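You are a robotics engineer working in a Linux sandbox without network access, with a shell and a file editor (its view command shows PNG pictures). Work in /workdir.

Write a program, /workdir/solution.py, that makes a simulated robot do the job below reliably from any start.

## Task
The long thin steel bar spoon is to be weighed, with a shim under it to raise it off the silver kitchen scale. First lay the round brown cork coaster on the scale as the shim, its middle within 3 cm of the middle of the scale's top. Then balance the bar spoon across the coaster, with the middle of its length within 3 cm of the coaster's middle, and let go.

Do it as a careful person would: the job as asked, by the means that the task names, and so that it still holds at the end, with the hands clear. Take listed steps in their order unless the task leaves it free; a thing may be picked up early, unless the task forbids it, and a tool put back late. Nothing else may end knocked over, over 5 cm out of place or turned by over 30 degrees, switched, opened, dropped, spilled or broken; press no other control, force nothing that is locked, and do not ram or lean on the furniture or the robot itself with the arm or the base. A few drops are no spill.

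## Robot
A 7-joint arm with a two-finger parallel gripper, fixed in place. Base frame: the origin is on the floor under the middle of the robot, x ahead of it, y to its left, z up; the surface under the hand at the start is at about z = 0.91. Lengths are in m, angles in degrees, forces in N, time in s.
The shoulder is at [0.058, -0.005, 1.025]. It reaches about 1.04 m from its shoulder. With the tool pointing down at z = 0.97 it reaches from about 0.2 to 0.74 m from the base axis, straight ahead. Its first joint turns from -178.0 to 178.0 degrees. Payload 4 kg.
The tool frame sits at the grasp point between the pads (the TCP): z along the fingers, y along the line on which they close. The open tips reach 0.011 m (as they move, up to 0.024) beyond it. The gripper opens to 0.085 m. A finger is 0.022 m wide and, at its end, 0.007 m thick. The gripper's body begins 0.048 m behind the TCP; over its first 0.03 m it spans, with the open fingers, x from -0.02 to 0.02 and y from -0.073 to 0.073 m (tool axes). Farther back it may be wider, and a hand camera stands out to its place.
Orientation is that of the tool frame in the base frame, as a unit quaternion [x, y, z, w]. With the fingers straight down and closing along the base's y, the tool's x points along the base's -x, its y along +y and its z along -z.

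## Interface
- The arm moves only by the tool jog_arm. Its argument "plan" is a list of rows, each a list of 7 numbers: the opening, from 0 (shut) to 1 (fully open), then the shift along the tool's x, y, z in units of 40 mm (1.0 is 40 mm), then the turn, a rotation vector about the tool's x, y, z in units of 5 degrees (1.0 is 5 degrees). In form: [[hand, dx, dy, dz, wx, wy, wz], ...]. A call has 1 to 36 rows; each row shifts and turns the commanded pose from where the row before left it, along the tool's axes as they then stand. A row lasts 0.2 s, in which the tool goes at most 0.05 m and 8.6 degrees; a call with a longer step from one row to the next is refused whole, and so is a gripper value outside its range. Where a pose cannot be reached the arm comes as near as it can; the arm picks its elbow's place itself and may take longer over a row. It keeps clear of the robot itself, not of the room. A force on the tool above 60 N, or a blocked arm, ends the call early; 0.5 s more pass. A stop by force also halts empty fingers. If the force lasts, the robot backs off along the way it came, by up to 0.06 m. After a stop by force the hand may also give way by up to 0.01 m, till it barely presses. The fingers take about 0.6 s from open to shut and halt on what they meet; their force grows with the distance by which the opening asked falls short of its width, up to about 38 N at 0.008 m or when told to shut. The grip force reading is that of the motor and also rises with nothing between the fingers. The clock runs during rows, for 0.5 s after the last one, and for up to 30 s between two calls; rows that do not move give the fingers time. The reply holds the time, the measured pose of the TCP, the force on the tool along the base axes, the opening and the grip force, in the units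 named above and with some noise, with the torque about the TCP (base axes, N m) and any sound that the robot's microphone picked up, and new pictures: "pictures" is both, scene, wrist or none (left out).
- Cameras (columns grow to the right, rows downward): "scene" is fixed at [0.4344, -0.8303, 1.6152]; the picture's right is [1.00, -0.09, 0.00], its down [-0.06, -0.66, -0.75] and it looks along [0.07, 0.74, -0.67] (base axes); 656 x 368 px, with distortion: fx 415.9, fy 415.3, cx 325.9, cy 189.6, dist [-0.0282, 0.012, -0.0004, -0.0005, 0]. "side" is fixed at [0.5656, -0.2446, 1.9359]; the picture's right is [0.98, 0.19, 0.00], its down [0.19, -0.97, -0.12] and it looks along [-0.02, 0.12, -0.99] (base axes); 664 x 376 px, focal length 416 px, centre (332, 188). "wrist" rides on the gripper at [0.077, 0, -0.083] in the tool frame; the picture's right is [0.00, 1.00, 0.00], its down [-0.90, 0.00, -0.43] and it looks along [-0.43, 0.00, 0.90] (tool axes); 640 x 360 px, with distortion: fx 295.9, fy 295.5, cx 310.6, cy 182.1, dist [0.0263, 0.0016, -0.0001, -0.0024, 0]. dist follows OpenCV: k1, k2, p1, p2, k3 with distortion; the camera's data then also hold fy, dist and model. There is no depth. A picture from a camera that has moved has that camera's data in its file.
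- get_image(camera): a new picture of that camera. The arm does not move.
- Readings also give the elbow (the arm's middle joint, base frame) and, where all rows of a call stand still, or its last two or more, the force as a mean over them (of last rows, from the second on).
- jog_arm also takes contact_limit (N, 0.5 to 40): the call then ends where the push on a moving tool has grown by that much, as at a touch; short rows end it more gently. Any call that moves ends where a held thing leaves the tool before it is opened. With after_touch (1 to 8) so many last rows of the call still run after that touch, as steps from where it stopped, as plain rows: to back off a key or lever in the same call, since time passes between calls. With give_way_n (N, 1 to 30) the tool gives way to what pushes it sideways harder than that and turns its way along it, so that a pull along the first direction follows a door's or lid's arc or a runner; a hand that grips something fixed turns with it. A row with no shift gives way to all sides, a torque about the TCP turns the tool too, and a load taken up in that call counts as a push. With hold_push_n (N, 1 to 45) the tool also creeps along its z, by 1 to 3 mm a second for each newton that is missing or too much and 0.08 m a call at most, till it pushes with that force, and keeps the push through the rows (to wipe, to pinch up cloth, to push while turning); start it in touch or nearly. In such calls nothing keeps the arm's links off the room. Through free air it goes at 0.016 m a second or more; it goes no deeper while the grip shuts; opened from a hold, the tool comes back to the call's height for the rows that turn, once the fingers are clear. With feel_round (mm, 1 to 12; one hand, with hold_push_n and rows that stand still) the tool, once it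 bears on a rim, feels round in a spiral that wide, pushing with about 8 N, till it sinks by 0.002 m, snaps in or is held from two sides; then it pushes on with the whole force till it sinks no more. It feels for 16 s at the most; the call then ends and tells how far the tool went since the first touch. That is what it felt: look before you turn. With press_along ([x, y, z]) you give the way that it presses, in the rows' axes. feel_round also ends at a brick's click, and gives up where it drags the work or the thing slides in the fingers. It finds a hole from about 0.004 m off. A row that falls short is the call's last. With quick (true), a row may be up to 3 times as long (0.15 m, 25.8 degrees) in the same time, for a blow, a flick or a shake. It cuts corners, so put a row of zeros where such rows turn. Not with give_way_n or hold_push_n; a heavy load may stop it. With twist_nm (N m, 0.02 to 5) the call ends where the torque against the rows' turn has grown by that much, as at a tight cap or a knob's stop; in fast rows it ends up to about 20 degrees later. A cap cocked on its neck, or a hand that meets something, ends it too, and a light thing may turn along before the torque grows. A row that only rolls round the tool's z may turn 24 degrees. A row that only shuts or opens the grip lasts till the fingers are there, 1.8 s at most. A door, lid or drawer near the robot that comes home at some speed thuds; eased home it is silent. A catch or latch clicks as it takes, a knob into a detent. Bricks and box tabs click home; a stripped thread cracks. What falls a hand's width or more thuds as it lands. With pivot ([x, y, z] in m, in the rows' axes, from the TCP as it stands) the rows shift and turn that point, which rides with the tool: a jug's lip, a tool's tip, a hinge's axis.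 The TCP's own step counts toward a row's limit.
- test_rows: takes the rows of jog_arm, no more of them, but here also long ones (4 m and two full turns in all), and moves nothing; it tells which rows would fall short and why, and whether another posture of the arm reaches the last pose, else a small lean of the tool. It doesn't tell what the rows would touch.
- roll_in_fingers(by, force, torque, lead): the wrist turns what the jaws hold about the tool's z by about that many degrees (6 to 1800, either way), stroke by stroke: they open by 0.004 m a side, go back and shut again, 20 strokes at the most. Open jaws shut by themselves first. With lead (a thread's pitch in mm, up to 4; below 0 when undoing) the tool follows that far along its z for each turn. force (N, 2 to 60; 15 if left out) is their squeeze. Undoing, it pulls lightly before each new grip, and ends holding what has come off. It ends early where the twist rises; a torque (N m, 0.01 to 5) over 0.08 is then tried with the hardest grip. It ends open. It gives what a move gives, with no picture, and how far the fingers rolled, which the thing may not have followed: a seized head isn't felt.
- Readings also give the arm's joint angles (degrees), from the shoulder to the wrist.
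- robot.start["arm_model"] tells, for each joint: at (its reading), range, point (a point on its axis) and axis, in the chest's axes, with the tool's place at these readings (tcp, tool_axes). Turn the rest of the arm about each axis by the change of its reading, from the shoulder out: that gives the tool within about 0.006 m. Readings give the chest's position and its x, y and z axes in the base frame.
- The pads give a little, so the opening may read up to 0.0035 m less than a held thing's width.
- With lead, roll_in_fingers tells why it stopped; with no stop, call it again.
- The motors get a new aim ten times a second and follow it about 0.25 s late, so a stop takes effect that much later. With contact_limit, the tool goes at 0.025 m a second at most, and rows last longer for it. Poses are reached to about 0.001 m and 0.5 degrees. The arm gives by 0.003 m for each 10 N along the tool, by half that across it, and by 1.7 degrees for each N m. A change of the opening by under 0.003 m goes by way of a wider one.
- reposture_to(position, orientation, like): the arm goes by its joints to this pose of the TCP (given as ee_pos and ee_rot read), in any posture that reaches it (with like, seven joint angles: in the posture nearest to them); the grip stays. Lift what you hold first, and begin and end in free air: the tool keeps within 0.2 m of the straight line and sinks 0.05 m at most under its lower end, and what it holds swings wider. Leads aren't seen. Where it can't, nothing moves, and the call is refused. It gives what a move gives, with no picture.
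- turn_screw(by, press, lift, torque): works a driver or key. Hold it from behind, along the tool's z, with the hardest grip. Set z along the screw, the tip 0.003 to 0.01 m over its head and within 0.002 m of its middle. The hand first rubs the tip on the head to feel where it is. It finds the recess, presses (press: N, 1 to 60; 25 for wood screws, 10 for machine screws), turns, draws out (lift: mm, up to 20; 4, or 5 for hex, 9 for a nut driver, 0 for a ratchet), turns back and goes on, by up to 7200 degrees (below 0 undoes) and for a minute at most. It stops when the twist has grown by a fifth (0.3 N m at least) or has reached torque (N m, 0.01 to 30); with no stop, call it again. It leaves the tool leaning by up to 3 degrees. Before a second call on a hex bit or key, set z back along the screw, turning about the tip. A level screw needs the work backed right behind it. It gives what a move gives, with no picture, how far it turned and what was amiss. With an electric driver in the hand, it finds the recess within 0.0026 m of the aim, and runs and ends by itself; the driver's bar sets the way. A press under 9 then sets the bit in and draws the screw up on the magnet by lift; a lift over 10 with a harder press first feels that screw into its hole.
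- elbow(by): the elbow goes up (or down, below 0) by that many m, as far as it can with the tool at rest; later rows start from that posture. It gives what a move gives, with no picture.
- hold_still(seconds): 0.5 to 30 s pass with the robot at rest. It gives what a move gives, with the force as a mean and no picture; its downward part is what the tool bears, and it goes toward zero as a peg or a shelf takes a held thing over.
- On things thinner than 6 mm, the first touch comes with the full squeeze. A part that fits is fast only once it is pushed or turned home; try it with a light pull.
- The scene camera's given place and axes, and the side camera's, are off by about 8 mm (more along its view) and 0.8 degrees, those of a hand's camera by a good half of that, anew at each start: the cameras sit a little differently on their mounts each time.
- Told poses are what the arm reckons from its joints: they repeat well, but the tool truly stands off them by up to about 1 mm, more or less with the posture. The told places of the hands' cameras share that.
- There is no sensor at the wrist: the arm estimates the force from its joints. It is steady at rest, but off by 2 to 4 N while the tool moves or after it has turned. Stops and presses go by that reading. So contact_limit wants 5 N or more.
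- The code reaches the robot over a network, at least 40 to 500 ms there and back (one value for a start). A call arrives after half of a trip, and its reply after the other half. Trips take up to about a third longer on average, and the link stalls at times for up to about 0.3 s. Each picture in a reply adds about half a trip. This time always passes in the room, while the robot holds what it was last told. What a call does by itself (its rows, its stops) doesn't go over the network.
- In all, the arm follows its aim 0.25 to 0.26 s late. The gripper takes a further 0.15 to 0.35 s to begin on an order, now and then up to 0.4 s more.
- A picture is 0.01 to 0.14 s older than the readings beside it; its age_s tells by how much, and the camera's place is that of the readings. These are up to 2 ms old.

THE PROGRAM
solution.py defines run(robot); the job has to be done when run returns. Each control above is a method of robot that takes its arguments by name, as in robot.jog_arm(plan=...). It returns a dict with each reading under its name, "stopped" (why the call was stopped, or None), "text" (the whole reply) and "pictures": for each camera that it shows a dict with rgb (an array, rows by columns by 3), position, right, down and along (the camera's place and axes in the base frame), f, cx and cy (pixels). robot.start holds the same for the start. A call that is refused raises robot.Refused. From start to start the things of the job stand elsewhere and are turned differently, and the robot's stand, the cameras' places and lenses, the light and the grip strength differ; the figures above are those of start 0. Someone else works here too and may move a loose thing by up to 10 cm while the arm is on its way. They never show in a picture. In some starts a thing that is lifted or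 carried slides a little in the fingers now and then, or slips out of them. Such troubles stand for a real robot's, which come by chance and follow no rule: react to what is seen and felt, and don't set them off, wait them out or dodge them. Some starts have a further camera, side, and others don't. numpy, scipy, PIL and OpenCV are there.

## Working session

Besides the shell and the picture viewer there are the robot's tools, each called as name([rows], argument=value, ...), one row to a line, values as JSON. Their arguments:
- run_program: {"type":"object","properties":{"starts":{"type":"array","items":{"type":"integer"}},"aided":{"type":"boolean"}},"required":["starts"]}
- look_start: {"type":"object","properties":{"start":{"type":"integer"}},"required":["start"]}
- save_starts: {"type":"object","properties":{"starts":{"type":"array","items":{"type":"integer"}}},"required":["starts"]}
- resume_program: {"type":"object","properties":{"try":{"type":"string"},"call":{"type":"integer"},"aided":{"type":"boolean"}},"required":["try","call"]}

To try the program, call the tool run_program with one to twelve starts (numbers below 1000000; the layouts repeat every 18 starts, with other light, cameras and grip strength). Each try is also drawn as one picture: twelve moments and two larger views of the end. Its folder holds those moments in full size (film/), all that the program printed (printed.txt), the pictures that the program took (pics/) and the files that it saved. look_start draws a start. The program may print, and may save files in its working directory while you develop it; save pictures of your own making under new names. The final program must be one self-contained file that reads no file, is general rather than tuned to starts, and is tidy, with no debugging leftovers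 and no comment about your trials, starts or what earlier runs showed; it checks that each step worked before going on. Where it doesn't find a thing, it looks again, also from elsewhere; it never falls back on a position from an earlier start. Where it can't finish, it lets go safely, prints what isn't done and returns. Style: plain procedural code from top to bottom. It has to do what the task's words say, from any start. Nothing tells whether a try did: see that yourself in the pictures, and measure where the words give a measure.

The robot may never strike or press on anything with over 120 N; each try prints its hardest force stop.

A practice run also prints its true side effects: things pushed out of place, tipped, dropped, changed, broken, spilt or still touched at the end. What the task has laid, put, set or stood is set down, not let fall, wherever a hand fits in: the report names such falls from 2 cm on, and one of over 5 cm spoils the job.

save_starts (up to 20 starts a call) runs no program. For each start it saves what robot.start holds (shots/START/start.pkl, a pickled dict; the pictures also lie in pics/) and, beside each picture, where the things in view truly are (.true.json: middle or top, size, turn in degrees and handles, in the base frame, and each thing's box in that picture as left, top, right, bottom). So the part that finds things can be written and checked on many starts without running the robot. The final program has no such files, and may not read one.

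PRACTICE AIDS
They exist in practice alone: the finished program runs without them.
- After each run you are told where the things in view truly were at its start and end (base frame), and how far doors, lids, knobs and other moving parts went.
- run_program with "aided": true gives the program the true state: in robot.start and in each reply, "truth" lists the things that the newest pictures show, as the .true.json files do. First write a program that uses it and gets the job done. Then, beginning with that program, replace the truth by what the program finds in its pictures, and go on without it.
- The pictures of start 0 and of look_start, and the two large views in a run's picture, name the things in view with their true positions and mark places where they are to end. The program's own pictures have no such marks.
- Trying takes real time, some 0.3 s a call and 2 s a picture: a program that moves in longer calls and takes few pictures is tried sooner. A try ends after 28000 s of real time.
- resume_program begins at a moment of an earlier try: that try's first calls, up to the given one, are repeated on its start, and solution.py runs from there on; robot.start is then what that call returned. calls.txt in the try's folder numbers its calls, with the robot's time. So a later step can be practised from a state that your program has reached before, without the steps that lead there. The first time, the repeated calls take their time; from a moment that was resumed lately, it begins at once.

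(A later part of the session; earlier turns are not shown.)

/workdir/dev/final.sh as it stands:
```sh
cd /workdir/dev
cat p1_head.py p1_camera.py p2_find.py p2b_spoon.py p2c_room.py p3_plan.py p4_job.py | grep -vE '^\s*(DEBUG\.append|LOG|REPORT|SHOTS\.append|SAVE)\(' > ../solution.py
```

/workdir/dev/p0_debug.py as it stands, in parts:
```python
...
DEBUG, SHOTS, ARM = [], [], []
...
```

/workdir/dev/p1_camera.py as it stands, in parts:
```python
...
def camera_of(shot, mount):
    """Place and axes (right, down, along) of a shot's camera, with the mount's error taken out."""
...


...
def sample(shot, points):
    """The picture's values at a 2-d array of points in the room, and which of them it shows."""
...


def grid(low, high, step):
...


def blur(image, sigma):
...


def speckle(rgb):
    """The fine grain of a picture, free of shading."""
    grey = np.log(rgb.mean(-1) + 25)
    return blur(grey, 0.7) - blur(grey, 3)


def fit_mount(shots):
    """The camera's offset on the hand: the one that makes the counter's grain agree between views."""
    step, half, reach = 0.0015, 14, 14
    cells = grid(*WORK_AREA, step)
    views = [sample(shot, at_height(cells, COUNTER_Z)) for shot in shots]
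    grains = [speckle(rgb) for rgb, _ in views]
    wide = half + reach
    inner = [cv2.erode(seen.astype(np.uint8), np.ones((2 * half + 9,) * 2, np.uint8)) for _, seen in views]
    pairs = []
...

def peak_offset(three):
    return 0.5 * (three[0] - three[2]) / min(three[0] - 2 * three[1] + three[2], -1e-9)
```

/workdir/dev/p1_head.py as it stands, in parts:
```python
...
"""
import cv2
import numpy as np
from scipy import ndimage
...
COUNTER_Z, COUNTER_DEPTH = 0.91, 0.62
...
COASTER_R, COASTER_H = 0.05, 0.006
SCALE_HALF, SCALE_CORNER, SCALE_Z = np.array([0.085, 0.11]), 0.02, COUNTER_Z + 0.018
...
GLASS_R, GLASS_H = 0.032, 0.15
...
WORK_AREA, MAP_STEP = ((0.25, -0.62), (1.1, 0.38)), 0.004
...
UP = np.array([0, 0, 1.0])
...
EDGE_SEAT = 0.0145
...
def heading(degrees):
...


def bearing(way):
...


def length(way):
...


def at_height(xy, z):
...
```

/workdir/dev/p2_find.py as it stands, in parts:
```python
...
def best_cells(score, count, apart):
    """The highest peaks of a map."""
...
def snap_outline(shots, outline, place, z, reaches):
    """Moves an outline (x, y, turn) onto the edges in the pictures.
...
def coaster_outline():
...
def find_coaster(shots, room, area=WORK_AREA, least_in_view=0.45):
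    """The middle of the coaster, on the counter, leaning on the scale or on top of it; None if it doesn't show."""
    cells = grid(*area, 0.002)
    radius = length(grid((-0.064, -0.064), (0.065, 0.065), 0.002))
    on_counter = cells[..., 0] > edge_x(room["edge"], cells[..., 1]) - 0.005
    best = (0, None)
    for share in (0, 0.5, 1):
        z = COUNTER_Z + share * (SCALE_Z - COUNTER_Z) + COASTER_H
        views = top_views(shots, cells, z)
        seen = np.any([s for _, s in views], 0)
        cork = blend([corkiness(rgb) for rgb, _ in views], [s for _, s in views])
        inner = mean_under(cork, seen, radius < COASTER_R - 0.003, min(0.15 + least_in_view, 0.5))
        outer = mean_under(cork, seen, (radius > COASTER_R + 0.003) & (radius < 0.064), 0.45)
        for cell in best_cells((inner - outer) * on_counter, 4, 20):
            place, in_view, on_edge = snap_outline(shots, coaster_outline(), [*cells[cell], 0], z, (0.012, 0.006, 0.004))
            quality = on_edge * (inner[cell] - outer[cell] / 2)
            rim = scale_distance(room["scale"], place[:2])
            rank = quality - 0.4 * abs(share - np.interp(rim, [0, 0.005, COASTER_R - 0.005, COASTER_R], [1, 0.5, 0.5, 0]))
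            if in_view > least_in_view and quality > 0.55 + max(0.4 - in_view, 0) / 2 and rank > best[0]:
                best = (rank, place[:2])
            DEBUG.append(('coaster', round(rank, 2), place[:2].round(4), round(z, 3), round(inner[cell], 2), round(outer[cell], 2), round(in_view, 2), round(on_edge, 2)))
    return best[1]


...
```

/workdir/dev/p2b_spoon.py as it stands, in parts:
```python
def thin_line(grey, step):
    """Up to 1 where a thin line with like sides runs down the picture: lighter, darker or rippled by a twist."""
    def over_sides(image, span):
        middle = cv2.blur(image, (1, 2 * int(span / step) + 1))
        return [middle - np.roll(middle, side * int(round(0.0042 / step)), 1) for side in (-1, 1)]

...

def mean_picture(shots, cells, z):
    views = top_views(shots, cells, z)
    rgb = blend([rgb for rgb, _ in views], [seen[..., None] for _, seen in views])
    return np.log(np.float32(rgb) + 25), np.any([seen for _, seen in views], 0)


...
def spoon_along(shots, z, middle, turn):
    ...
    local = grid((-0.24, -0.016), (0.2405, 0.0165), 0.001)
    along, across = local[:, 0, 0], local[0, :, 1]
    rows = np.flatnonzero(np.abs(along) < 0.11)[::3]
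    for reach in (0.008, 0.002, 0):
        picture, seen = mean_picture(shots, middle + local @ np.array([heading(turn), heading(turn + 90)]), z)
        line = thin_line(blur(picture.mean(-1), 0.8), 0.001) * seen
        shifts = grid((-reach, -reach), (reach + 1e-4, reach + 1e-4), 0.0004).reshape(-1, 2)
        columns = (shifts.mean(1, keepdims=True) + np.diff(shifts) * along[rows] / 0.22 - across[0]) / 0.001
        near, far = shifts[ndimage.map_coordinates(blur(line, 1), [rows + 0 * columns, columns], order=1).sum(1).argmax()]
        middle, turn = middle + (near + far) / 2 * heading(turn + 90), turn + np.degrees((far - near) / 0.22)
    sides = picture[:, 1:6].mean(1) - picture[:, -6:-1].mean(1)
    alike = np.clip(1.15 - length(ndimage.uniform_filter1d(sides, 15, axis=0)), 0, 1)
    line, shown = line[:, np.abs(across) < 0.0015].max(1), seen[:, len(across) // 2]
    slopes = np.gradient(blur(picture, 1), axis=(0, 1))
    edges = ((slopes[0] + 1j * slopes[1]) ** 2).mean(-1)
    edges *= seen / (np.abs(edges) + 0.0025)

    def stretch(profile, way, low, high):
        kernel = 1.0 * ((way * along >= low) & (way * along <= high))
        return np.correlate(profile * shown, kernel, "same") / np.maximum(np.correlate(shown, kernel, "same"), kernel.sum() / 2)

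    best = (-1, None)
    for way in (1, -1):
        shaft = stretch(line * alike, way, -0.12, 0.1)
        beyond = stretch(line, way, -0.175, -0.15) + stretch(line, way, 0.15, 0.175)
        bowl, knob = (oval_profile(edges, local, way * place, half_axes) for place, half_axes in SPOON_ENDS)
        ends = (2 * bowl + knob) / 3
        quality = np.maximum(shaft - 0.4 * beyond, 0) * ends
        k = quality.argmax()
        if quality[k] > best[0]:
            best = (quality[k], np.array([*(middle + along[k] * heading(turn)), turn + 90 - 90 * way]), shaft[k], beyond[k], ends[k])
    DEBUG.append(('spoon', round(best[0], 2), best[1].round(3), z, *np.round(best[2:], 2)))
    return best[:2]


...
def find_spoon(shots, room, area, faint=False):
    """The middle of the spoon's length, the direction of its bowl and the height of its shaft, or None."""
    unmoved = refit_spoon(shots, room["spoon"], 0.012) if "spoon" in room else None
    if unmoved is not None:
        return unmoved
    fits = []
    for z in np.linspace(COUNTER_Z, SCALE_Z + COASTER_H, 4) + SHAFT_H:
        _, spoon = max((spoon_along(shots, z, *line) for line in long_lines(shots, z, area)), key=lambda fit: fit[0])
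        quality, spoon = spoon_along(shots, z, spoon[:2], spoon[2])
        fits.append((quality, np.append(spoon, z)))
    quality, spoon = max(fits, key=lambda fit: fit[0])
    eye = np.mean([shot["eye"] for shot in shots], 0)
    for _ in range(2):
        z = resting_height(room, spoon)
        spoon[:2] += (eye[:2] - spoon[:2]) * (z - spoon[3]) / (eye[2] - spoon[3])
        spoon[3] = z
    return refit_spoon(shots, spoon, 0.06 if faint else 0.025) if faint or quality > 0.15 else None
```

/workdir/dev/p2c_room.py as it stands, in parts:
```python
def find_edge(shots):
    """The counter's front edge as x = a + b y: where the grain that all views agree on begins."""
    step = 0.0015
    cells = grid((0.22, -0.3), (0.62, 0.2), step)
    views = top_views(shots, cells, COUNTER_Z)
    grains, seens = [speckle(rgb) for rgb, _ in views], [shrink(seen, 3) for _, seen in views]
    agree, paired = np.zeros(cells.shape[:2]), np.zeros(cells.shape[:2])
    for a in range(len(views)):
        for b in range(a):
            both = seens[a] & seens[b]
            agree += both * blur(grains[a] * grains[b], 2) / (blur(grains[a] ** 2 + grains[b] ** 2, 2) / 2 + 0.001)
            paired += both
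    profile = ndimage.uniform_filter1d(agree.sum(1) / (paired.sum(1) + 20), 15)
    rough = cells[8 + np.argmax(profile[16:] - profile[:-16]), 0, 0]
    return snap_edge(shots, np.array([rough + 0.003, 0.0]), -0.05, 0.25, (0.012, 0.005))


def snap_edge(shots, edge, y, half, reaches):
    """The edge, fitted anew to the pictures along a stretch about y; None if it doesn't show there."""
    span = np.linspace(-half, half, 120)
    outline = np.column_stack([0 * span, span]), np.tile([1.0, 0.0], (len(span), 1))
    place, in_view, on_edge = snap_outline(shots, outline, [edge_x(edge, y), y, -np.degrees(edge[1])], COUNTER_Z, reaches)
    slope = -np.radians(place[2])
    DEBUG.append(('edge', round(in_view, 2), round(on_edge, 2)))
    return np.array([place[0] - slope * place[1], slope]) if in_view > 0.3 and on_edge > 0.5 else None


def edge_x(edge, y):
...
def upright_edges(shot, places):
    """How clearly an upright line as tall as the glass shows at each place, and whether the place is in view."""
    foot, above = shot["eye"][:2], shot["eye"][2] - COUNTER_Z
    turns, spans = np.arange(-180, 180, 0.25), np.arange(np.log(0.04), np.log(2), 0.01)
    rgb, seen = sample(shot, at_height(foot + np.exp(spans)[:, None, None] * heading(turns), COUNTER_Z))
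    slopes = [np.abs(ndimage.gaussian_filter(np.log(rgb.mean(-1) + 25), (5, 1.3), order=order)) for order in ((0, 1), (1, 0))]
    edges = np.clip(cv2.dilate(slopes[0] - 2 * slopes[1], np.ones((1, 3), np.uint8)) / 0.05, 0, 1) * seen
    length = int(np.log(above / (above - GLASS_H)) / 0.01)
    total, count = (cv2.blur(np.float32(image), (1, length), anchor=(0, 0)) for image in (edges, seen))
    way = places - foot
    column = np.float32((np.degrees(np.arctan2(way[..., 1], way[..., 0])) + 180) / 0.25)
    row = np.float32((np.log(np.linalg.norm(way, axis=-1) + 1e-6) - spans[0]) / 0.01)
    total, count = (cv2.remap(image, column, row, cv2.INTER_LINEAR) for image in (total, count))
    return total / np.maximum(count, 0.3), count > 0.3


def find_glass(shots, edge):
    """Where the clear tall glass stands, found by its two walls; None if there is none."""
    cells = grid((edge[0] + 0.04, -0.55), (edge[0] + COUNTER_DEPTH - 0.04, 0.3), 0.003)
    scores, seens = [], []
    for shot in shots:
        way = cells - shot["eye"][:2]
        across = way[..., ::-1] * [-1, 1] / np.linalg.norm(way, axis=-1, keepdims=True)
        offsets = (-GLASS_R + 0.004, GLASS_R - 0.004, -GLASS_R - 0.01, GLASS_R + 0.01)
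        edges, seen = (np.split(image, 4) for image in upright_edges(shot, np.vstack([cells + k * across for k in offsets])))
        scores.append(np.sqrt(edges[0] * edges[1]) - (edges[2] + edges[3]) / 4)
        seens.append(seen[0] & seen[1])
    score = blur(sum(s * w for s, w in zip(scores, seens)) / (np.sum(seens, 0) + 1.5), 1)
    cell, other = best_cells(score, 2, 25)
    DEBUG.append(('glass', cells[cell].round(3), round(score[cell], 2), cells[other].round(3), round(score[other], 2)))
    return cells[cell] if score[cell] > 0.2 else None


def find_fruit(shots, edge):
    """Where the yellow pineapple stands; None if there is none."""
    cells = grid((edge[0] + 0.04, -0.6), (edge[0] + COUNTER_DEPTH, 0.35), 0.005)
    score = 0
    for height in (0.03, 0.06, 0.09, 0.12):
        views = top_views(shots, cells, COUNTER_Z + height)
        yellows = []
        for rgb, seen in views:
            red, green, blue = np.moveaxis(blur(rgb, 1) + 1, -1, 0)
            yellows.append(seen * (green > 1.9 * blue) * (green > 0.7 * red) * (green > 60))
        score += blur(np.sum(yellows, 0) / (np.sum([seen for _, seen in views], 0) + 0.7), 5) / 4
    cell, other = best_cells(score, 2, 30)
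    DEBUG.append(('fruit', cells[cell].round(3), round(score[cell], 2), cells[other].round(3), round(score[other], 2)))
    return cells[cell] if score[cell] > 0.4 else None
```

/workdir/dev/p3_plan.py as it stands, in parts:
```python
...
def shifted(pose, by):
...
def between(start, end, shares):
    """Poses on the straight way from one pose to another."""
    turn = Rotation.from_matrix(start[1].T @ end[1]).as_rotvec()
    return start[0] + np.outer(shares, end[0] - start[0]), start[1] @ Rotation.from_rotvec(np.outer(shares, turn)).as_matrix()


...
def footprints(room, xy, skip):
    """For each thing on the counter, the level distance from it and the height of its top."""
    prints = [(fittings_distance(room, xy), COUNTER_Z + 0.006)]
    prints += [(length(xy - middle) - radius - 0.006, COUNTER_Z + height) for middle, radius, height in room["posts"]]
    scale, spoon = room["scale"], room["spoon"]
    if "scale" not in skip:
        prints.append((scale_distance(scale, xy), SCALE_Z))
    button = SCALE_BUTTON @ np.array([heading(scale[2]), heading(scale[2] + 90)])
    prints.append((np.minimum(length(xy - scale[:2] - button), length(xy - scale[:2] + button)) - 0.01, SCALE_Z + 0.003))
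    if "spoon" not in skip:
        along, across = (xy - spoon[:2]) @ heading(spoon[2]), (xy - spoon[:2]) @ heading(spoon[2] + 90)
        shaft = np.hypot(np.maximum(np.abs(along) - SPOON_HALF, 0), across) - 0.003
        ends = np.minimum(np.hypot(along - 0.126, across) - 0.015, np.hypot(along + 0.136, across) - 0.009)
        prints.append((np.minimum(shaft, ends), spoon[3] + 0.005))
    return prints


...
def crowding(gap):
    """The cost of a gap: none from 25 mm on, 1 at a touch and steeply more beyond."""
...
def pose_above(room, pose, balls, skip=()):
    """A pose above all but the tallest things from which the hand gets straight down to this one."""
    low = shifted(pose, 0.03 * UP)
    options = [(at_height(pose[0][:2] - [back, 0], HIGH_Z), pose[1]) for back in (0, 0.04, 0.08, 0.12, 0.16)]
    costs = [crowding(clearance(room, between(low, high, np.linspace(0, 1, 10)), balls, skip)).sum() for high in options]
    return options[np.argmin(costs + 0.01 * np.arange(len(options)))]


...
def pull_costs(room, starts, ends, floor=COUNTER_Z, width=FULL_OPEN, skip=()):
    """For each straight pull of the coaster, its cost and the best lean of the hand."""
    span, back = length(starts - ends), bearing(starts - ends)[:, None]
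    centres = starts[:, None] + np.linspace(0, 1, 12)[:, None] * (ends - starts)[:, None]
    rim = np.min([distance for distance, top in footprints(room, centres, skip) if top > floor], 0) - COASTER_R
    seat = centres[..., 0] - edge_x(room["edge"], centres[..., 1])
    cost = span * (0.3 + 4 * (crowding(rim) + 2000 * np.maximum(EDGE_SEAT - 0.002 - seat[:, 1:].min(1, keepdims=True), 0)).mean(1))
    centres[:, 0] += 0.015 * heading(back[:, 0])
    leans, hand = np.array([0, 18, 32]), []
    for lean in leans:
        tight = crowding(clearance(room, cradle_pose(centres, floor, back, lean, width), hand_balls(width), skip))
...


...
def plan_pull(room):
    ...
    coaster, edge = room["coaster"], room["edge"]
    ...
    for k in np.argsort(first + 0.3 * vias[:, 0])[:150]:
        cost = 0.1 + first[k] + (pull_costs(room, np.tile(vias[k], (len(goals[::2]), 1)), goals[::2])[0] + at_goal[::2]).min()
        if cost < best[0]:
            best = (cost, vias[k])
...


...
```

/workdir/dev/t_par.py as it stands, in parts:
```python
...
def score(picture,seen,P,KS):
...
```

```bash
cd /workdir/dev && python - <<'EOF'
def edit(name, *pairs):
    s=open(name).read()
    for old,new in pairs:
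        assert s.count(old)==1,(name,old,s.count(old))
        s=s.replace(old,new)
    open(name,'w').write(s)

s=open('p1_camera.py').read()
old=s[s.index('def fit_mount'):]
new='''def peak_offset(three):
    return 0.5 * (three[0] - three[2]) / min(three[0] - 2 * three[1] + three[2], -1e-9)


def patch_shift(first, second, i, j, half):
    """By how many cells the patch about a cell lies shifted in the second map; None without one clear match."""
    patch, window = (image[i - k:i + k + 1, j - k:j + k + 1] for image, k in ((first, half), (second, 2 * half)))
    fit = cv2.matchTemplate(window, patch, cv2.TM_CCOEFF_NORMED)
    u, v = np.unravel_index(fit.argmax(), fit.shape)
    if fit[u, v] < 0.55 or not (0 < u < 2 * half and 0 < v < 2 * half) or (fit > 0.7 * fit[u, v]).sum() > 14:
        return None
    return np.array([u + peak_offset(fit[u - 1:u + 2, v]), v + peak_offset(fit[u, v - 1:v + 2])]) - half


def matched_rays(shots):
    """For each two shots, the rays in their cameras' axes that meet the same spots of the counter's grain."""
    step, half = 0.0015, 14
    cells = grid(*WORK_AREA, step)
    views = [sample(shot, at_height(cells, COUNTER_Z)) for shot in shots]
    grains = [speckle(rgb) for rgb, _ in views]
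    inner = [cv2.erode(seen.astype(np.uint8), np.ones((2 * half + 9,) * 2, np.uint8)) for _, seen in views]
    spots = list(product(*(range(2 * half, size - 2 * half, 20) for size in cells.shape[:2])))
    pairs = []
    for b, a in combinations(range(len(shots)), 2):
        here, there = [], []
        for i, j in spots:
            shift = patch_shift(grains[a], grains[b], i, j, half) if inner[a][i, j] and inner[b][i, j] else None
            if shift is not None:
                here.append(cells[i, j])
                there.append(cells[i, j] + shift * step)
        if here:
            pairs.append([(shots[k], (at_height(xy, COUNTER_Z) - shots[k]["eye"]) @ shots[k]["look"])
                          for k, xy in ((a, here), (b, there))])
    return pairs


def fit_mount(shots):
    """The camera's offset on the hand: the one that makes the counter's grain agree between views."""
    pairs = matched_rays(shots)

    def on_counter(shot, rays, mount):
        eye, look = camera_of(shot, mount)
        rays = rays @ look.T
        return eye[:2] + rays[:, :2] * (COUNTER_Z - eye[2]) / rays[:, 2:]

    def misfit(mount):
        gaps = [(on_counter(*a, mount) - on_counter(*b, mount)).ravel() / 0.0007 for a, b in pairs]
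        return np.concatenate(gaps + [mount / np.repeat([0.005, 0.008], 3)])

    mount = least_squares(misfit, np.full(6, 1e-5), loss="soft_l1", x_scale=0.005).x
    return least_squares(misfit, mount, loss="cauchy", x_scale=0.005).x
'''
open('p1_camera.py','w').write(s.replace(old,new))
edit('p1_head.py',('import cv2\n','from itertools import combinations, product\n\nimport cv2\n'))

edit('p2_find.py',
('''            place, in_view, on_edge = snap_outline(shots, coaster_outline(), [*cells[cell], 0], z, (0.012, 0.006, 0.004))
''','''            place, in_view, on_edge = snap_outline(shots, coaster_outline(), [*cells[cell], 0], z,
                                                   (0.012, 0.006, 0.004))
'''),
('''            rank = quality - 0.4 * abs(share - np.interp(rim, [0, 0.005, COASTER_R - 0.005, COASTER_R], [1, 0.5, 0.5, 0]))
''','''            due_share = np.interp(rim, [0, 0.005, COASTER_R - 0.005, COASTER_R], [1, 0.5, 0.5, 0])
            rank = quality - 0.4 * abs(share - due_share)
'''))

s=open('p2b_spoon.py').read()
edit('p2b_spoon.py',
(s[s.index('    def over_sides'):s.index('def mean_picture')],'''    def running_mean(image, reach):
        return cv2.blur(image, (1, 2 * int(reach / step) + 1))

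    def over_sides(image):
        return [image - np.roll(image, side * int(round(0.0042 / step)), 1) for side in (-1, 1)]

    shade = over_sides(running_mean(grey, 0.008))
    ripple = np.log(np.minimum(np.abs(grey - running_mean(grey, 0.004)), 0.08) + 0.008)
    twist = np.minimum(*over_sides(running_mean(ripple, 0.01))) - 0.2
    return np.clip(np.max([np.minimum(*shade) / 0.35, -np.maximum(*shade) / 0.39, twist / 0.7], 0), 0, 1)


'''),
('''        near, far = shifts[ndimage.map_coordinates(blur(line, 1), [rows + 0 * columns, columns], order=1).sum(1).argmax()]
''','''        strengths = ndimage.map_coordinates(blur(line, 1), np.broadcast_arrays(rows, columns), order=1).sum(1)
        near, far = shifts[strengths.argmax()]
'''),
('''        return np.correlate(profile * shown, kernel, "same") / np.maximum(np.correlate(shown, kernel, "same"), kernel.sum() / 2)
''','''        total, count = (np.correlate(values, kernel, "same") for values in (profile * shown, shown))
        return total / np.maximum(count, kernel.sum() / 2)
'''),
('''        ends = (2 * bowl + knob) / 3
        quality = np.maximum(shaft - 0.4 * beyond, 0) * ends
''','''        quality = np.maximum(shaft - 0.4 * beyond, 0) * (2 * bowl + knob) / 3
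'''),
(''', turn + 90 - 90 * way]), shaft[k], beyond[k], ends[k])''',''', turn + 90 - 90 * way]))'''),
(", z, *np.round(best[2:], 2)))",", z))"),
("    return best[:2]\n","    return best\n"),
('''    """The middle of the spoon's length, the direction of its bowl and the height of its shaft, or None."""
''','''    """The middle of the spoon's length, the direction of its bowl and the height of its shaft, or None.

    With faint, the best thin line is taken even if the bowl and the knob hardly show at its ends."""
'''))

edit('p2c_room.py',
('''    place, in_view, on_edge = snap_outline(shots, outline, [edge_x(edge, y), y, -np.degrees(edge[1])], COUNTER_Z, reaches)
''','''    place, in_view, on_edge = snap_outline(shots, outline, [rough + 0.003, -0.05, 0], COUNTER_Z, (0.012, 0.005))
'''),
('''    return snap_edge(shots, np.array([rough + 0.003, 0.0]), -0.05, 0.25, (0.012, 0.005))


def snap_edge(shots, edge, y, half, reaches):
    """The edge, fitted anew to the pictures along a stretch about y; None if it doesn't show there."""
    span = np.linspace(-half, half, 120)
''','''    span = np.linspace(-0.25, 0.25, 120)
'''),
('''as x = a + b y: where the grain that all views agree on begins."""''','''as x = a + b y: where the grain that all views agree on begins; or None."""'''),
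('''    slopes = [np.abs(ndimage.gaussian_filter(np.log(rgb.mean(-1) + 25), (5, 1.3), order=order)) for order in ((0, 1), (1, 0))]
''','''    grey = np.log(rgb.mean(-1) + 25)
    slopes = [np.abs(ndimage.gaussian_filter(grey, (5, 1.3), order=order)) for order in ((0, 1), (1, 0))]
'''),
("    length = int(np.log(above","    rows = int(np.log(above"),
("(1, length), anchor","(1, rows), anchor"),
('''    way = places - foot
    column = np.float32((np.degrees(np.arctan2(way[..., 1], way[..., 0])) + 180) / 0.25)
    row = np.float32((np.log(np.linalg.norm(way, axis=-1) + 1e-6) - spans[0]) / 0.01)
''','''    column = np.float32((bearing(places - foot) + 180) / 0.25)
    row = np.float32((np.log(length(places - foot) + 1e-6) - spans[0]) / 0.01)
'''),
('''        way = cells - shot["eye"][:2]
        across = way[..., ::-1] * [-1, 1] / np.linalg.norm(way, axis=-1, keepdims=True)
        offsets = (-GLASS_R + 0.004, GLASS_R - 0.004, -GLASS_R - 0.01, GLASS_R + 0.01)
        edges, seen = (np.split(image, 4) for image in upright_edges(shot, np.vstack([cells + k * across for k in offsets])))
''','''        across = heading(bearing(cells - shot["eye"][:2]) + 90)
        offsets = (-GLASS_R + 0.004, GLASS_R - 0.004, -GLASS_R - 0.01, GLASS_R + 0.01)
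        places = np.vstack([cells + offset * across for offset in offsets])
        edges, seen = (np.split(image, 4) for image in upright_edges(shot, places))
'''),
('''    cell, other = best_cells(score, 2, 25)
    DEBUG.append(('glass', cells[cell].round(3), round(score[cell], 2), cells[other].round(3), round(score[other], 2)))
''','''    cell = np.unravel_index(score.argmax(), score.shape)
'''),
('''    cell, other = best_cells(score, 2, 30)
    DEBUG.append(('fruit', cells[cell].round(3), round(score[cell], 2), cells[other].round(3), round(score[other], 2)))
''','''    cell = np.unravel_index(score.argmax(), score.shape)
'''))

edit('p3_plan.py',
('''    return start[0] + np.outer(shares, end[0] - start[0]), start[1] @ Rotation.from_rotvec(np.outer(shares, turn)).as_matrix()
''','''    turns = Rotation.from_rotvec(np.outer(shares, turn)).as_matrix()
    return start[0] + np.outer(shares, end[0] - start[0]), start[1] @ turns
'''),
('''    prints.append((np.minimum(length(xy - scale[:2] - button), length(xy - scale[:2] + button)) - 0.01, SCALE_Z + 0.003))
''','''    prints += [(length(xy - scale[:2] - side * button) - 0.01, SCALE_Z + 0.003) for side in (-1, 1)]
'''),
('''    low = shifted(pose, 0.03 * UP)
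''','''    low, shares = shifted(pose, 0.03 * UP), np.linspace(0, 1, 10)
'''),
("between(low, high, np.linspace(0, 1, 10))","between(low, high, shares)"),
('''    cost = span * (0.3 + 4 * (crowding(rim) + 2000 * np.maximum(EDGE_SEAT - 0.002 - seat[:, 1:].min(1, keepdims=True), 0)).mean(1))
''','''    overhang = np.maximum(EDGE_SEAT - 0.002 - seat[:, 1:].min(1), 0)
    cost = span * (0.3 + 4 * crowding(rim).mean(1) + 8000 * overhang)
'''),
('''        cost = 0.1 + first[k] + (pull_costs(room, np.tile(vias[k], (len(goals[::2]), 1)), goals[::2])[0] + at_goal[::2]).min()
''','''        second = pull_costs(room, np.tile(vias[k], (len(goals[::2]), 1)), goals[::2])[0] + at_goal[::2]
        cost = 0.1 + first[k] + second.min()
'''))
EOF
grep -n "snap_edge" p*.py | grep -v _old | grep -v _v; sh final.sh; awk 'length>120{print NR": "length": "$0}' ../solution.py
cat > t_same.py <<'EOF'
import pickle,numpy as np,time
def load(files):
    g={}; exec(''.join(open(f).read() for f in files),g); return g
P=['p0_debug.py','p1_head.py','p1_camera.py','p2_find.py','p2b_spoon.py','p2c_room.py','p3_plan.py','p4_job.py']
old=load(['bak/'+p for p in P]); new=load(['/workdir/solution.py'])
for run in ('019_start83','019_start87','017_start80'):
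    reps=pickle.load(open(f'/workdir/runs/{run}/shots.pkl','rb'))['shots'][:9]
    for g in (old,new):
        m=g['fit_mount']([g['make_shot'](r,np.zeros(6)) for r in reps]); shots=[g['make_shot'](r,m) for r in reps]; room={}
        for name in ("edge","scale","coaster","spoon"): room[name]=g['find'](room,name,shots,g['WORK_AREA'])
        posts=[(g['find_glass'](shots,room['edge']),.032,.15),(g['find_fruit'](shots,room['edge']),.08,.27)]; room['posts']=[p for p in posts if p[0] is not None]
        room['fittings']=g['map_fittings'](shots,room['edge'],room['coaster'],room['scale'])
        print(np.concatenate([m*1000,*[room[k] for k in ("edge","scale","coaster","spoon")],*[p[0] for p in room['posts']],g['plan_pull'](room),g['plan_grasp'](room)]).round(3).tolist())
# blank views
g=new
for val in (0,128,255):
    for r in reps: r['pictures']['wrist']['rgb']=np.full_like(r['pictures']['wrist']['rgb'],val)
    m=g['fit_mount']([g['make_shot'](r,np.zeros(6)) for r in reps]); shots=[g['make_shot'](r,m) for r in reps]
    print(val,m,[g['find'](room,n,shots,g['WORK_AREA']) for n in ("edge","scale","coaster","spoon")],g['find_glass'](shots,room['edge']),g['find_fruit'](shots,room['edge']),g['map_fittings'](shots,room['edge'],room['coaster'],room['scale']).min(),
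      [g['find'](room,n,shots[:1],g['around']([2,2],.27)) for n in ("scale","coaster","spoon")],g['find_spoon'](shots[:1],room,g['around']([2,2],.27),faint=True))
EOF
python t_same.py
```

```text
[0.144, -6.142, 1.167, -0.117, -8.034, -0.235, 0.381, 0.002, 0.477, -0.342, 48.974, 0.485, -0.058, 0.603, 0.096, 0.104, 0.913, 0.682, -0.091, 0.836, -0.325, 0.395, -0.08, 0.104, 6.0, 0.0]
[0.144, -6.142, 1.167, -0.117, -8.034, -0.235, 0.381, 0.002, 0.477, -0.342, 48.974, 0.485, -0.058, 0.603, 0.096, 0.104, 0.913, 0.682, -0.091, 0.836, -0.325, 0.395, -0.08, 0.104, 6.0, 0.0]
[1.104, 1.278, 5.826, 0.171, 3.281, -4.76, 0.428, 0.002, 0.631, -0.121, 114.344, 0.496, 0.092, 0.682, 0.185, 0.521, 0.913, 0.819, -0.004, 0.863, -0.27, 0.443, 0.03, 0.521, 6.0, 0.0]
[1.104, 1.278, 5.826, 0.171, 3.281, -4.76, 0.428, 0.002, 0.631, -0.121, 114.344, 0.496, 0.092, 0.682, 0.185, 0.521, 0.913, 0.819, -0.004, 0.863, -0.27, 0.443, 0.03, 0.521, 6.0, 0.0]
[-0.396, -1.804, 5.882, -0.975, 6.162, 0.842, 0.378, -0.0, 0.607, -0.332, 81.662, 0.552, -0.134, 0.764, -0.035, 0.0, 0.913, 0.769, -0.181, 0.833, -0.325, 0.393, -0.13, 0.0, 12.0, 0.0]
[-0.396, -1.804, 5.882, -0.975, 6.162, 0.842, 0.378, -0.0, 0.607, -0.332, 81.662, 0.552, -0.134, 0.764, -0.035, 0.0, 0.913, 0.769, -0.181, 0.833, -0.325, 0.393, -0.13, 0.0, 12.0, 0.0]
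0 [0. 0. 0. 0. 0. 0.] [None, None, None, None] None None -0.084 [None, None, None] None
128 [0. 0. 0. 0. 0. 0.] [None, None, None, None] None None -0.084 [None, None, None] None
255 [0. 0. 0. 0. 0. 0.] [None, None, None, None] None None -0.084 [None, None, None] None
```

```bash
cd /workdir/dev && sh final.sh && cd .. && grep -nE "DEBUG|LOG|REPORT|SHOTS|SAVE|truth|pickle|open\(" solution.py; python -c "import solution; print('imports')"; md5sum solution.py; wc -l solution.py; ls runs | tail -3
```

```text
imports
827fcf10bec0e8732746f4e34eb54649  solution.py
1172 solution.py
021_start0
021_start3
022_start0
```

run_program(starts=[108,109,110,111,112,113,114,115,116])

```text
start 108: the program ran to its end; ended at 172 s after 65 calls; force stops 0; side effects: none; picture: runs/023_start108/film.png
truly, at the start (base frame, m): coaster middle [0.481, -0.051, 0.913], turned -88.0 degrees; kitchen scale middle [0.555, -0.36, 0.919], turned 101.0 degrees; bar spoon middle [0.73, 0.097, 0.914], turned 0.0 degrees
truly, at the end (base frame, m): coaster middle [0.556, -0.359, 0.931], turned -114.0 degrees; kitchen scale middle [0.555, -0.36, 0.919], turned 101.0 degrees; bar spoon middle [0.556, -0.36, 0.936], turned -55.0 degrees; kitchen scale tare button middle [0.628, -0.289, 0.929], slid to -0.0 (shut 0.0, open 0.002); pineapple middle [0.85, -0.33, 1.045], turned -90.0 degrees
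truly, parts that move: kitchen scale tare button slides from 0 (shut) to 2 (open) mm: -0 at the start, -0 to -0 on the way, -0 at the end; tap spout turns from 0 (shut) to 60 (open) degrees: 0 at the start, 0 to 0 on the way, 0 at the end; tap lever turns from 0 (shut) to 40 (open) degrees: 0 at the start, 0 to 0 on the way, 0 at the end
Done: the coaster lies on the middle of the scale, with the spoon balanced across it.

start 109: the program ran to its end; ended at 173 s after 65 calls; force stops 0; side effects: none; picture: runs/023_start109/film.png
truly, at the start (base frame, m): coaster middle [0.506, -0.03, 0.913], turned 177.0 degrees; kitchen scale middle [0.657, -0.305, 0.919], turned -86.0 degrees; bar spoon middle [0.734, 0.074, 0.914], turned 0.0 degrees; kitchen scale tare button middle [0.575, -0.366, 0.929], slid to -0.0 (shut 0.0, open 0.002); top back bar drawer middle [0.675, -0.143, 0.787], slid to 0.0 (shut 0.0, open 0.475); tall glass middle [0.767, -0.04, 0.985], turned -90.0 degrees
truly, at the end (base frame, m): coaster middle [0.655, -0.305, 0.931], turned 149.0 degrees; kitchen scale middle [0.657, -0.305, 0.919], turned -86.0 degrees; bar spoon middle [0.654, -0.308, 0.936], turned -60.0 degrees; kitchen scale tare button middle [0.575, -0.366, 0.929], slid to -0.0 (shut 0.0, open 0.002); pineapple middle [0.9, -0.28, 1.045], turned -90.0 degrees; tall glass middle [0.767, -0.04, 0.985], turned -90.0 degrees
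truly, parts that move: kitchen scale tare button slides from 0 (shut) to 2 (open) mm: -0 at the start, -0 to -0 on the way, -0 at the end; top back bar drawer slides from 0 (shut) to 475 (open) mm: 0 at the start, 0 to 0 on the way, 0 at the end
Done: the coaster lies on the middle of the scale, with the spoon balanced across it.

start 110: the program ran to its end; ended at 173 s after 67 calls; force stops 0; side effects: none; picture: runs/023_start110/film.png
truly, at the start (base frame, m): coaster middle [0.626, -0.099, 0.913], turned 76.0 degrees; kitchen scale middle [0.545, -0.301, 0.919], turned -65.0 degrees; bar spoon middle [0.494, 0.092, 0.914], turned 0.0 degrees; kitchen scale tare button middle [0.491, -0.388, 0.929], slid to -0.0 (shut 0.0, open 0.002)
truly, at the end (base frame, m): coaster middle [0.547, -0.302, 0.931], turned 66.0 degrees; kitchen scale middle [0.545, -0.301, 0.919], turned -65.0 degrees; bar spoon middle [0.544, -0.302, 0.936], turned -40.0 degrees; kitchen scale tare button middle [0.491, -0.388, 0.929], slid to -0.0 (shut 0.0, open 0.002); pineapple middle [0.85, -0.33, 1.045], turned -90.0 degrees; tall glass middle [0.77, -0.005, 0.985], turned -90.0 degrees
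truly, parts that move: kitchen scale tare button slides from 0 (shut) to 2 (open) mm: -0 at the start, -0 to -0 on the way, -0 at the end; tap spout turns from 0 (shut) to 60 (open) degrees: 0 at the start, 0 to 0 on the way, 0 at the end
Done: the coaster lies on the middle of the scale, with the spoon balanced across it.

start 111: the program ran to its end; ended at 176 s after 66 calls; force stops 0; side effects: none; picture: runs/023_start111/film.png
truly, at the start (base frame, m): coaster middle [0.657, -0.016, 0.913], turned -72.0 degrees; kitchen scale middle [0.592, -0.338, 0.919], turned 61.0 degrees; bar spoon middle [0.789, 0.075, 0.914], turned 0.0 degrees
truly, at the end (base frame, m): coaster middle [0.59, -0.337, 0.931], turned -105.0 degrees; kitchen scale middle [0.592, -0.338, 0.919], turned 61.0 degrees; bar spoon middle [0.589, -0.336, 0.936], turned 39.0 degrees; kitchen scale tare button middle [0.694, -0.332, 0.929], slid to -0.0 (shut 0.0, open 0.002); tall glass middle [0.82, -0.149, 0.985], turned -90.0 degrees; pineapple middle [0.9, -0.33, 1.045], turned -90.0 degrees; top back bar drawer middle [0.675, -0.193, 0.787], slid to 0.0 (shut 0.0, open 0.475)
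truly, parts that move: kitchen scale tare button slides from 0 (shut) to 2 (open) mm: -0 at the start, -0 to -0 on the way, -0 at the end; top back bar drawer slides from 0 (shut) to 475 (open) mm: 0 at the start, 0 to 0 on the way, 0 at the end; tap lever turns from 0 (shut) to 40 (open) degrees: 0 at the start, 0 to 0 on the way, 0 at the end
Done: the coaster lies on the middle of the scale, with the spoon balanced across it.

start 112: the program ran to its end; ended at 273 s after 113 calls; force stops 0; side effects: none; picture: runs/023_start112/film.png
truly, at the start (base frame, m): coaster middle [0.499, -0.136, 0.913], turned -156.0 degrees; kitchen scale middle [0.467, -0.377, 0.919], turned -95.0 degrees; bar spoon middle [0.533, 0.085, 0.914], turned 0.0 degrees; tall glass middle [0.692, -0.14, 0.985], turned -90.0 degrees
truly, at the end (base frame, m): coaster middle [0.466, -0.377, 0.931], turned 177.0 degrees; kitchen scale middle [0.467, -0.377, 0.919], turned -95.0 degrees; bar spoon middle [0.464, -0.379, 0.936], turned 60.0 degrees; kitchen scale tare button middle [0.376, -0.424, 0.929], slid to -0.0 (shut 0.0, open 0.002); tall glass middle [0.692, -0.14, 0.985], turned -90.0 degrees; top back bar drawer middle [0.625, -0.243, 0.787], slid to 0.0 (shut 0.0, open 0.475); pineapple middle [0.85, -0.38, 1.045], turned -90.0 degrees
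truly, parts that move: kitchen scale tare button slides from 0 (shut) to 2 (open) mm: -0 at the start, -0 to -0 on the way, -0 at the end; tap spout turns from 0 (shut) to 60 (open) degrees: 0 at the start, 0 to 0 on the way, 0 at the end; tap lever turns from 0 (shut) to 40 (open) degrees: 0 at the start, 0 to 0 on the way, 0 at the end; top back bar drawer slides from 0 (shut) to 475 (open) mm: 0 at the start, 0 to 0 on the way, 0 at the end; second back bar drawer slides from 0 (shut) to 475 (open) mm: 0 at the start, 0 to 0 on the way, 0 at the end
A step did not work: the coaster was not found
A step did not work: the coaster is not where it was
Done: the coaster lies on the middle of the scale, with the spoon balanced across it.

start 113: the program ran to its end; ended at 181 s after 69 calls; force stops 0; side effects: none; picture: runs/023_start113/film.png
truly, at the start (base frame, m): coaster middle [0.649, -0.13, 0.913], turned 167.0 degrees; kitchen scale middle [0.574, -0.314, 0.919], turned 92.0 degrees; bar spoon middle [0.695, 0.031, 0.914], turned 0.0 degrees
truly, at the end (base frame, m): coaster middle [0.574, -0.316, 0.931], turned 151.0 degrees; kitchen scale middle [0.574, -0.314, 0.919], turned 92.0 degrees; bar spoon middle [0.573, -0.316, 0.936], turned -65.0 degrees; kitchen scale tare button middle [0.658, -0.257, 0.929], slid to -0.0 (shut 0.0, open 0.002); tall glass middle [0.82, -0.181, 0.985], turned -90.0 degrees; pineapple middle [0.9, -0.38, 1.045], turned -90.0 degrees
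truly, parts that move: kitchen scale tare button slides from 0 (shut) to 2 (open) mm: -0 at the start, -0 to -0 on the way, -0 at the end; tap spout turns from 0 (shut) to 60 (open) degrees: 0 at the start, 0 to 0 on the way, 0 at the end; top back bar drawer slides from 0 (shut) to 475 (open) mm: 0 at the start, 0 to 0 on the way, 0 at the end; tap lever turns from 0 (shut) to 40 (open) degrees: 0 at the start, 0 to 0 on the way, 0 at the end
Done: the coaster lies on the middle of the scale, with the spoon balanced across it.

start 114: the program ran to its end; ended at 155 s after 65 calls; force stops 0; side effects: none; picture: runs/023_start114/film.png
truly, at the start (base frame, m): coaster middle [0.404, -0.098, 0.913], turned 119.0 degrees; kitchen scale middle [0.485, -0.356, 0.919], turned 17.0 degrees; bar spoon middle [0.743, 0.033, 0.914], turned 0.0 degrees; tall glass middle [0.792, -0.09, 0.985], turned -90.0 degrees
truly, at the end (base frame, m): coaster middle [0.494, -0.351, 0.931], turned 101.0 degrees; kitchen scale middle [0.485, -0.356, 0.919], turned 17.0 degrees; bar spoon middle [0.493, -0.352, 0.936], turned -1.0 degrees; kitchen scale tare button middle [0.563, -0.422, 0.929], slid to -0.0 (shut 0.0, open 0.002); pineapple middle [0.8, -0.33, 1.045], turned -90.0 degrees
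truly, parts that move: kitchen scale tare button slides from 0 (shut) to 2 (open) mm: -0 at the start, -0 to -0 on the way, -0 at the end; tap spout turns from 0 (shut) to 60 (open) degrees: 0 at the start, 0 to 0 on the way, 0 at the end; tap lever turns from 0 (shut) to 40 (open) degrees: 0 at the start, 0 to 0 on the way, 0 at the end
Done: the coaster lies on the middle of the scale, with the spoon balanced across it.

start 115: the program ran to its end; ended at 236 s after 89 calls; force stops 0; side effects: none; picture: runs/023_start115/film.png
truly, at the start (base frame, m): coaster middle [0.619, -0.246, 0.913], turned -1.0 degrees; kitchen scale middle [0.455, -0.347, 0.919], turned 9.0 degrees; bar spoon middle [0.511, -0.095, 0.914], turned 0.0 degrees
truly, at the end (base frame, m): coaster middle [0.454, -0.35, 0.931], turned -28.0 degrees; kitchen scale middle [0.455, -0.347, 0.919], turned 9.0 degrees; bar spoon middle [0.453, -0.349, 0.936], turned 0.0 degrees; kitchen scale tare button middle [0.523, -0.423, 0.929], slid to -0.0 (shut 0.0, open 0.002); tall glass middle [0.77, -0.223, 0.985], turned -90.0 degrees; top back bar drawer middle [0.625, -0.193, 0.787], slid to 0.0 (shut 0.0, open 0.475); pineapple middle [0.85, -0.33, 1.045], turned -90.0 degrees
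truly, parts that move: kitchen scale tare button slides from 0 (shut) to 2 (open) mm: -0 at the start, -0 to -0 on the way, -0 at the end; tap spout turns from 0 (shut) to 60 (open) degrees: 0 at the start, 0 to 0 on the way, 0 at the end; top back bar drawer slides from 0 (shut) to 475 (open) mm: 0 at the start, 0 to 0 on the way, 0 at the end; third back bar drawer slides from 0 (shut) to 475 (open) mm: 0 at the start, 0 to 0 on the way, 0 at the end; second back bar drawer slides from 0 (shut) to 475 (open) mm: 0 at the start, 0 to 0 on the way, 0 at the end
Done: the coaster lies on the middle of the scale, with the spoon balanced across it.

start 116: the program ran to its end; ended at 181 s after 65 calls; force stops 0; side effects: none; picture: runs/023_start116/film.png
truly, at the start (base frame, m): coaster middle [0.553, -0.134, 0.913], turned -159.0 degrees; kitchen scale middle [0.608, -0.332, 0.919], turned -98.0 degrees; bar spoon middle [0.763, -0.036, 0.914], turned 0.0 degrees; tall glass middle [0.77, -0.178, 0.985], turned -90.0 degrees
truly, at the end (base frame, m): coaster middle [0.612, -0.329, 0.931], turned 169.0 degrees; kitchen scale middle [0.608, -0.332, 0.919], turned -98.0 degrees; bar spoon middle [0.615, -0.326, 0.936], turned -75.0 degrees; kitchen scale tare button middle [0.515, -0.374, 0.929], slid to -0.0 (shut 0.0, open 0.002); tall glass middle [0.77, -0.178, 0.985], turned -90.0 degrees; pineapple middle [0.85, -0.33, 1.045], turned -90.0 degrees; top back bar drawer middle [0.625, -0.193, 0.787], slid to 0.0 (shut 0.0, open 0.475)
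truly, parts that move: kitchen scale tare button slides from 0 (shut) to 2 (open) mm: -0 at the start, -0 to -0 on the way, -0 at the end; tap spout turns from 0 (shut) to 60 (open) degrees: 0 at the start, 0 to 0 on the way, 0 at the end; top back bar drawer slides from 0 (shut) to 475 (open) mm: 0 at the start, 0 to 0 on the way, 0 at the end; second back bar drawer slides from 0 (shut) to 475 (open) mm: 0 at the start, 0 to 0 on the way, 0 at the end; third back bar drawer slides from 0 (shut) to 475 (open) mm: 0 at the start, 0 to 0 on the way, 0 at the end; tap lever turns from 0 (shut) to 40 (open) degrees: 0 at the start, 0 to 0 on the way, 0 at the end
Done: the coaster lies on the middle of the scale, with the spoon balanced across it.
```

```bash
cd /workdir/runs/023_start112 && ls pics | head -8; ls pics | wc -l; python - <<'EOF'
import cv2,glob,numpy as np
fs=sorted(glob.glob('pics/*wrist.png')); print([f[5:8] for f in fs])
ims=[]
for f in fs[:25]:
    im=cv2.resize(cv2.imread(f),None,fx=.5,fy=.5,interpolation=cv2.INTER_AREA); cv2.putText(im,f[5:8],(3,14),0,.5,(0,255,0),1); ims.append(im)
while len(ims)%5: ims.append(0*ims[0])
cv2.imwrite('/workdir/dev/m.png',np.vstack([np.hstack(ims[i:i+5]) for i in range(0,len(ims),5)]))
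EOF
cat pics/$(ls pics | grep wrist.json | sed -n 2p) | head -c 900
```

```text
000_scene.json
000_scene.png
000_side.json
000_side.png
000_wrist.json
000_wrist.png
004_wrist.json
004_wrist.png
86
['000', '004', '006', '009', '011', '014', '016', '019', '022', '024', '028', '031', '033', '036', '038', '041', '043', '046', '048', '051', '054', '059', '066', '069', '071', '075', '077', '079', '082', '084', '086', '089', '091', '094', '097', '099', '109', '120', '122', '131', '139']
{"position": [0.455, -0.0988, 1.289], "right": [-0.0016, -1.0, 0.0019], "down": [-0.9797, 0.002, 0.2002], "along": [-0.2003, -0.0016, -0.9797], "f": 295.9, "cx": 310.6, "cy": 182.1, "fy": 295.5, "dist": [0.0263, 0.0016, -0.0001, -0.0024, 0], "model": "radial", "age_s": 0.05}
```

View /workdir/dev/m.png

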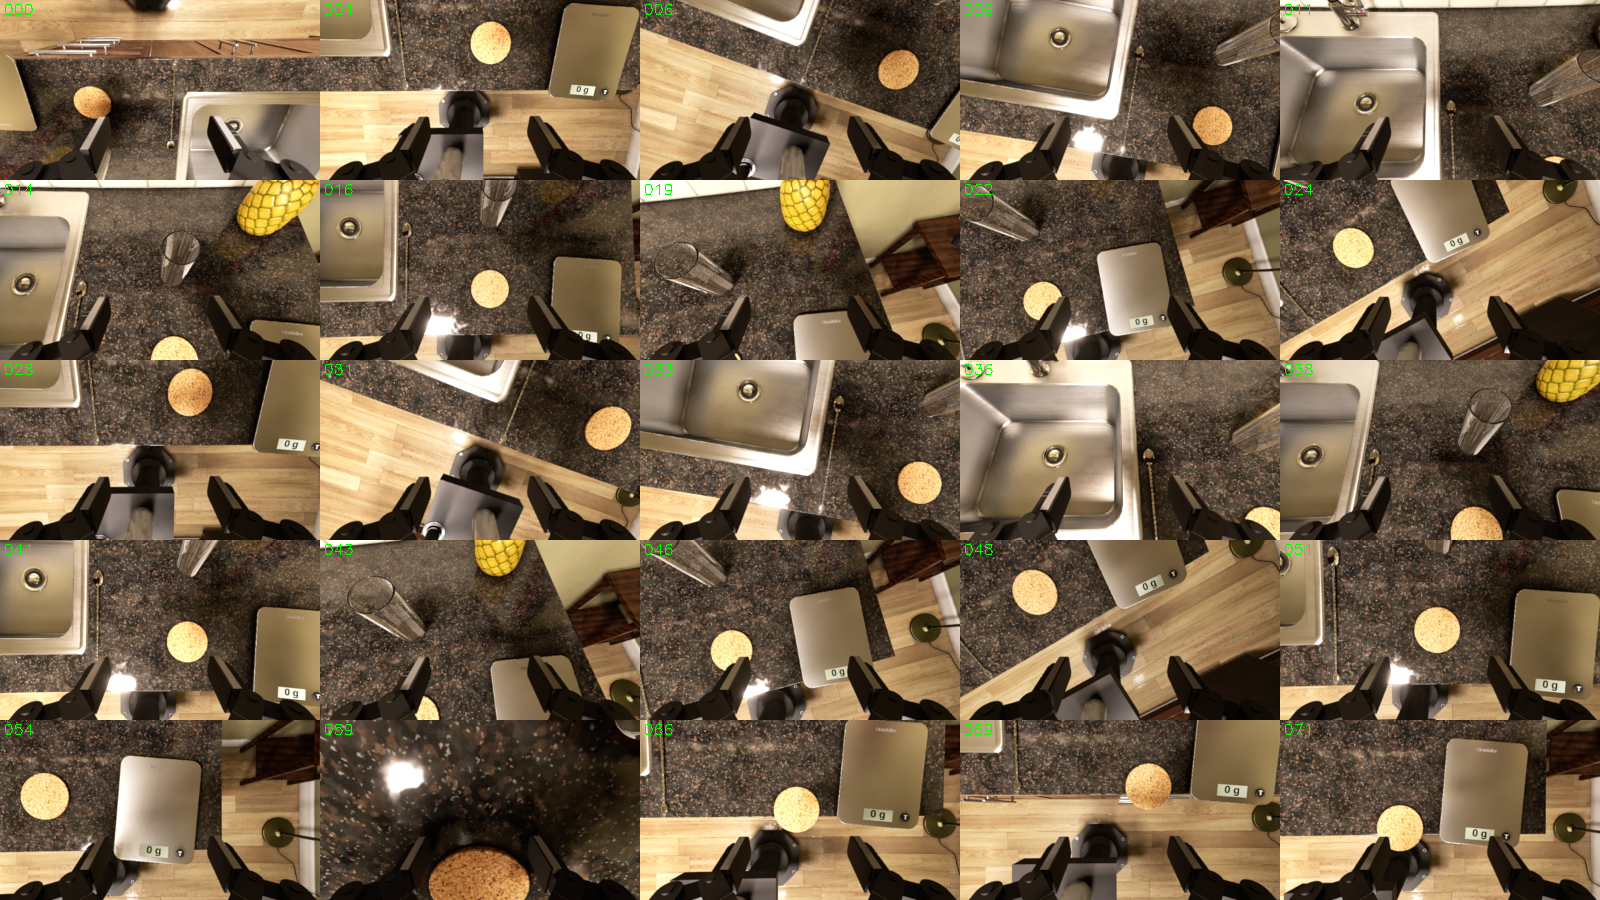

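save_starts(starts=[200,201,202,203,204,205,206,207,208,209,210,211,212,213,214,215,216,217,218,219])

```text
shots/200: start.pkl, pics/000_scene.true.json, pics/000_wrist.true.json, pics/000_side.true.json
shots/201: start.pkl, pics/000_scene.true.json, pics/000_wrist.true.json, pics/000_side.true.json
shots/202: start.pkl, pics/000_scene.true.json, pics/000_wrist.true.json, pics/000_side.true.json
shots/203: start.pkl, pics/000_scene.true.json, pics/000_wrist.true.json, pics/000_side.true.json
shots/204: start.pkl, pics/000_scene.true.json, pics/000_wrist.true.json, pics/000_side.true.json
shots/205: start.pkl, pics/000_scene.true.json, pics/000_wrist.true.json, pics/000_side.true.json
shots/206: start.pkl, pics/000_scene.true.json, pics/000_wrist.true.json, pics/000_side.true.json
shots/207: start.pkl, pics/000_scene.true.json, pics/000_wrist.true.json, pics/000_side.true.json
shots/208: start.pkl, pics/000_scene.true.json, pics/000_wrist.true.json, pics/000_side.true.json
shots/209: start.pkl, pics/000_scene.true.json, pics/000_wrist.true.json, pics/000_side.true.json
shots/210: start.pkl, pics/000_scene.true.json, pics/000_wrist.true.json, pics/000_side.true.json
shots/211: start.pkl, pics/000_scene.true.json, pics/000_wrist.true.json, pics/000_side.true.json
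shots/212: start.pkl, pics/000_scene.true.json, pics/000_wrist.true.json, pics/000_side.true.json
shots/213: start.pkl, pics/000_scene.true.json, pics/000_wrist.true.json, pics/000_side.true.json
shots/214: start.pkl, pics/000_scene.true.json, pics/000_wrist.true.json, pics/000_side.true.json
shots/215: start.pkl, pics/000_scene.true.json, pics/000_wrist.true.json, pics/000_side.true.json
shots/216: start.pkl, pics/000_scene.true.json, pics/000_wrist.true.json, pics/000_side.true.json
shots/217: start.pkl, pics/000_scene.true.json, pics/000_wrist.true.json, pics/000_side.true.json
shots/218: start.pkl, pics/000_scene.true.json, pics/000_wrist.true.json, pics/000_side.true.json
shots/219: start.pkl, pics/000_scene.true.json, pics/000_wrist.true.json, pics/000_side.true.json
```

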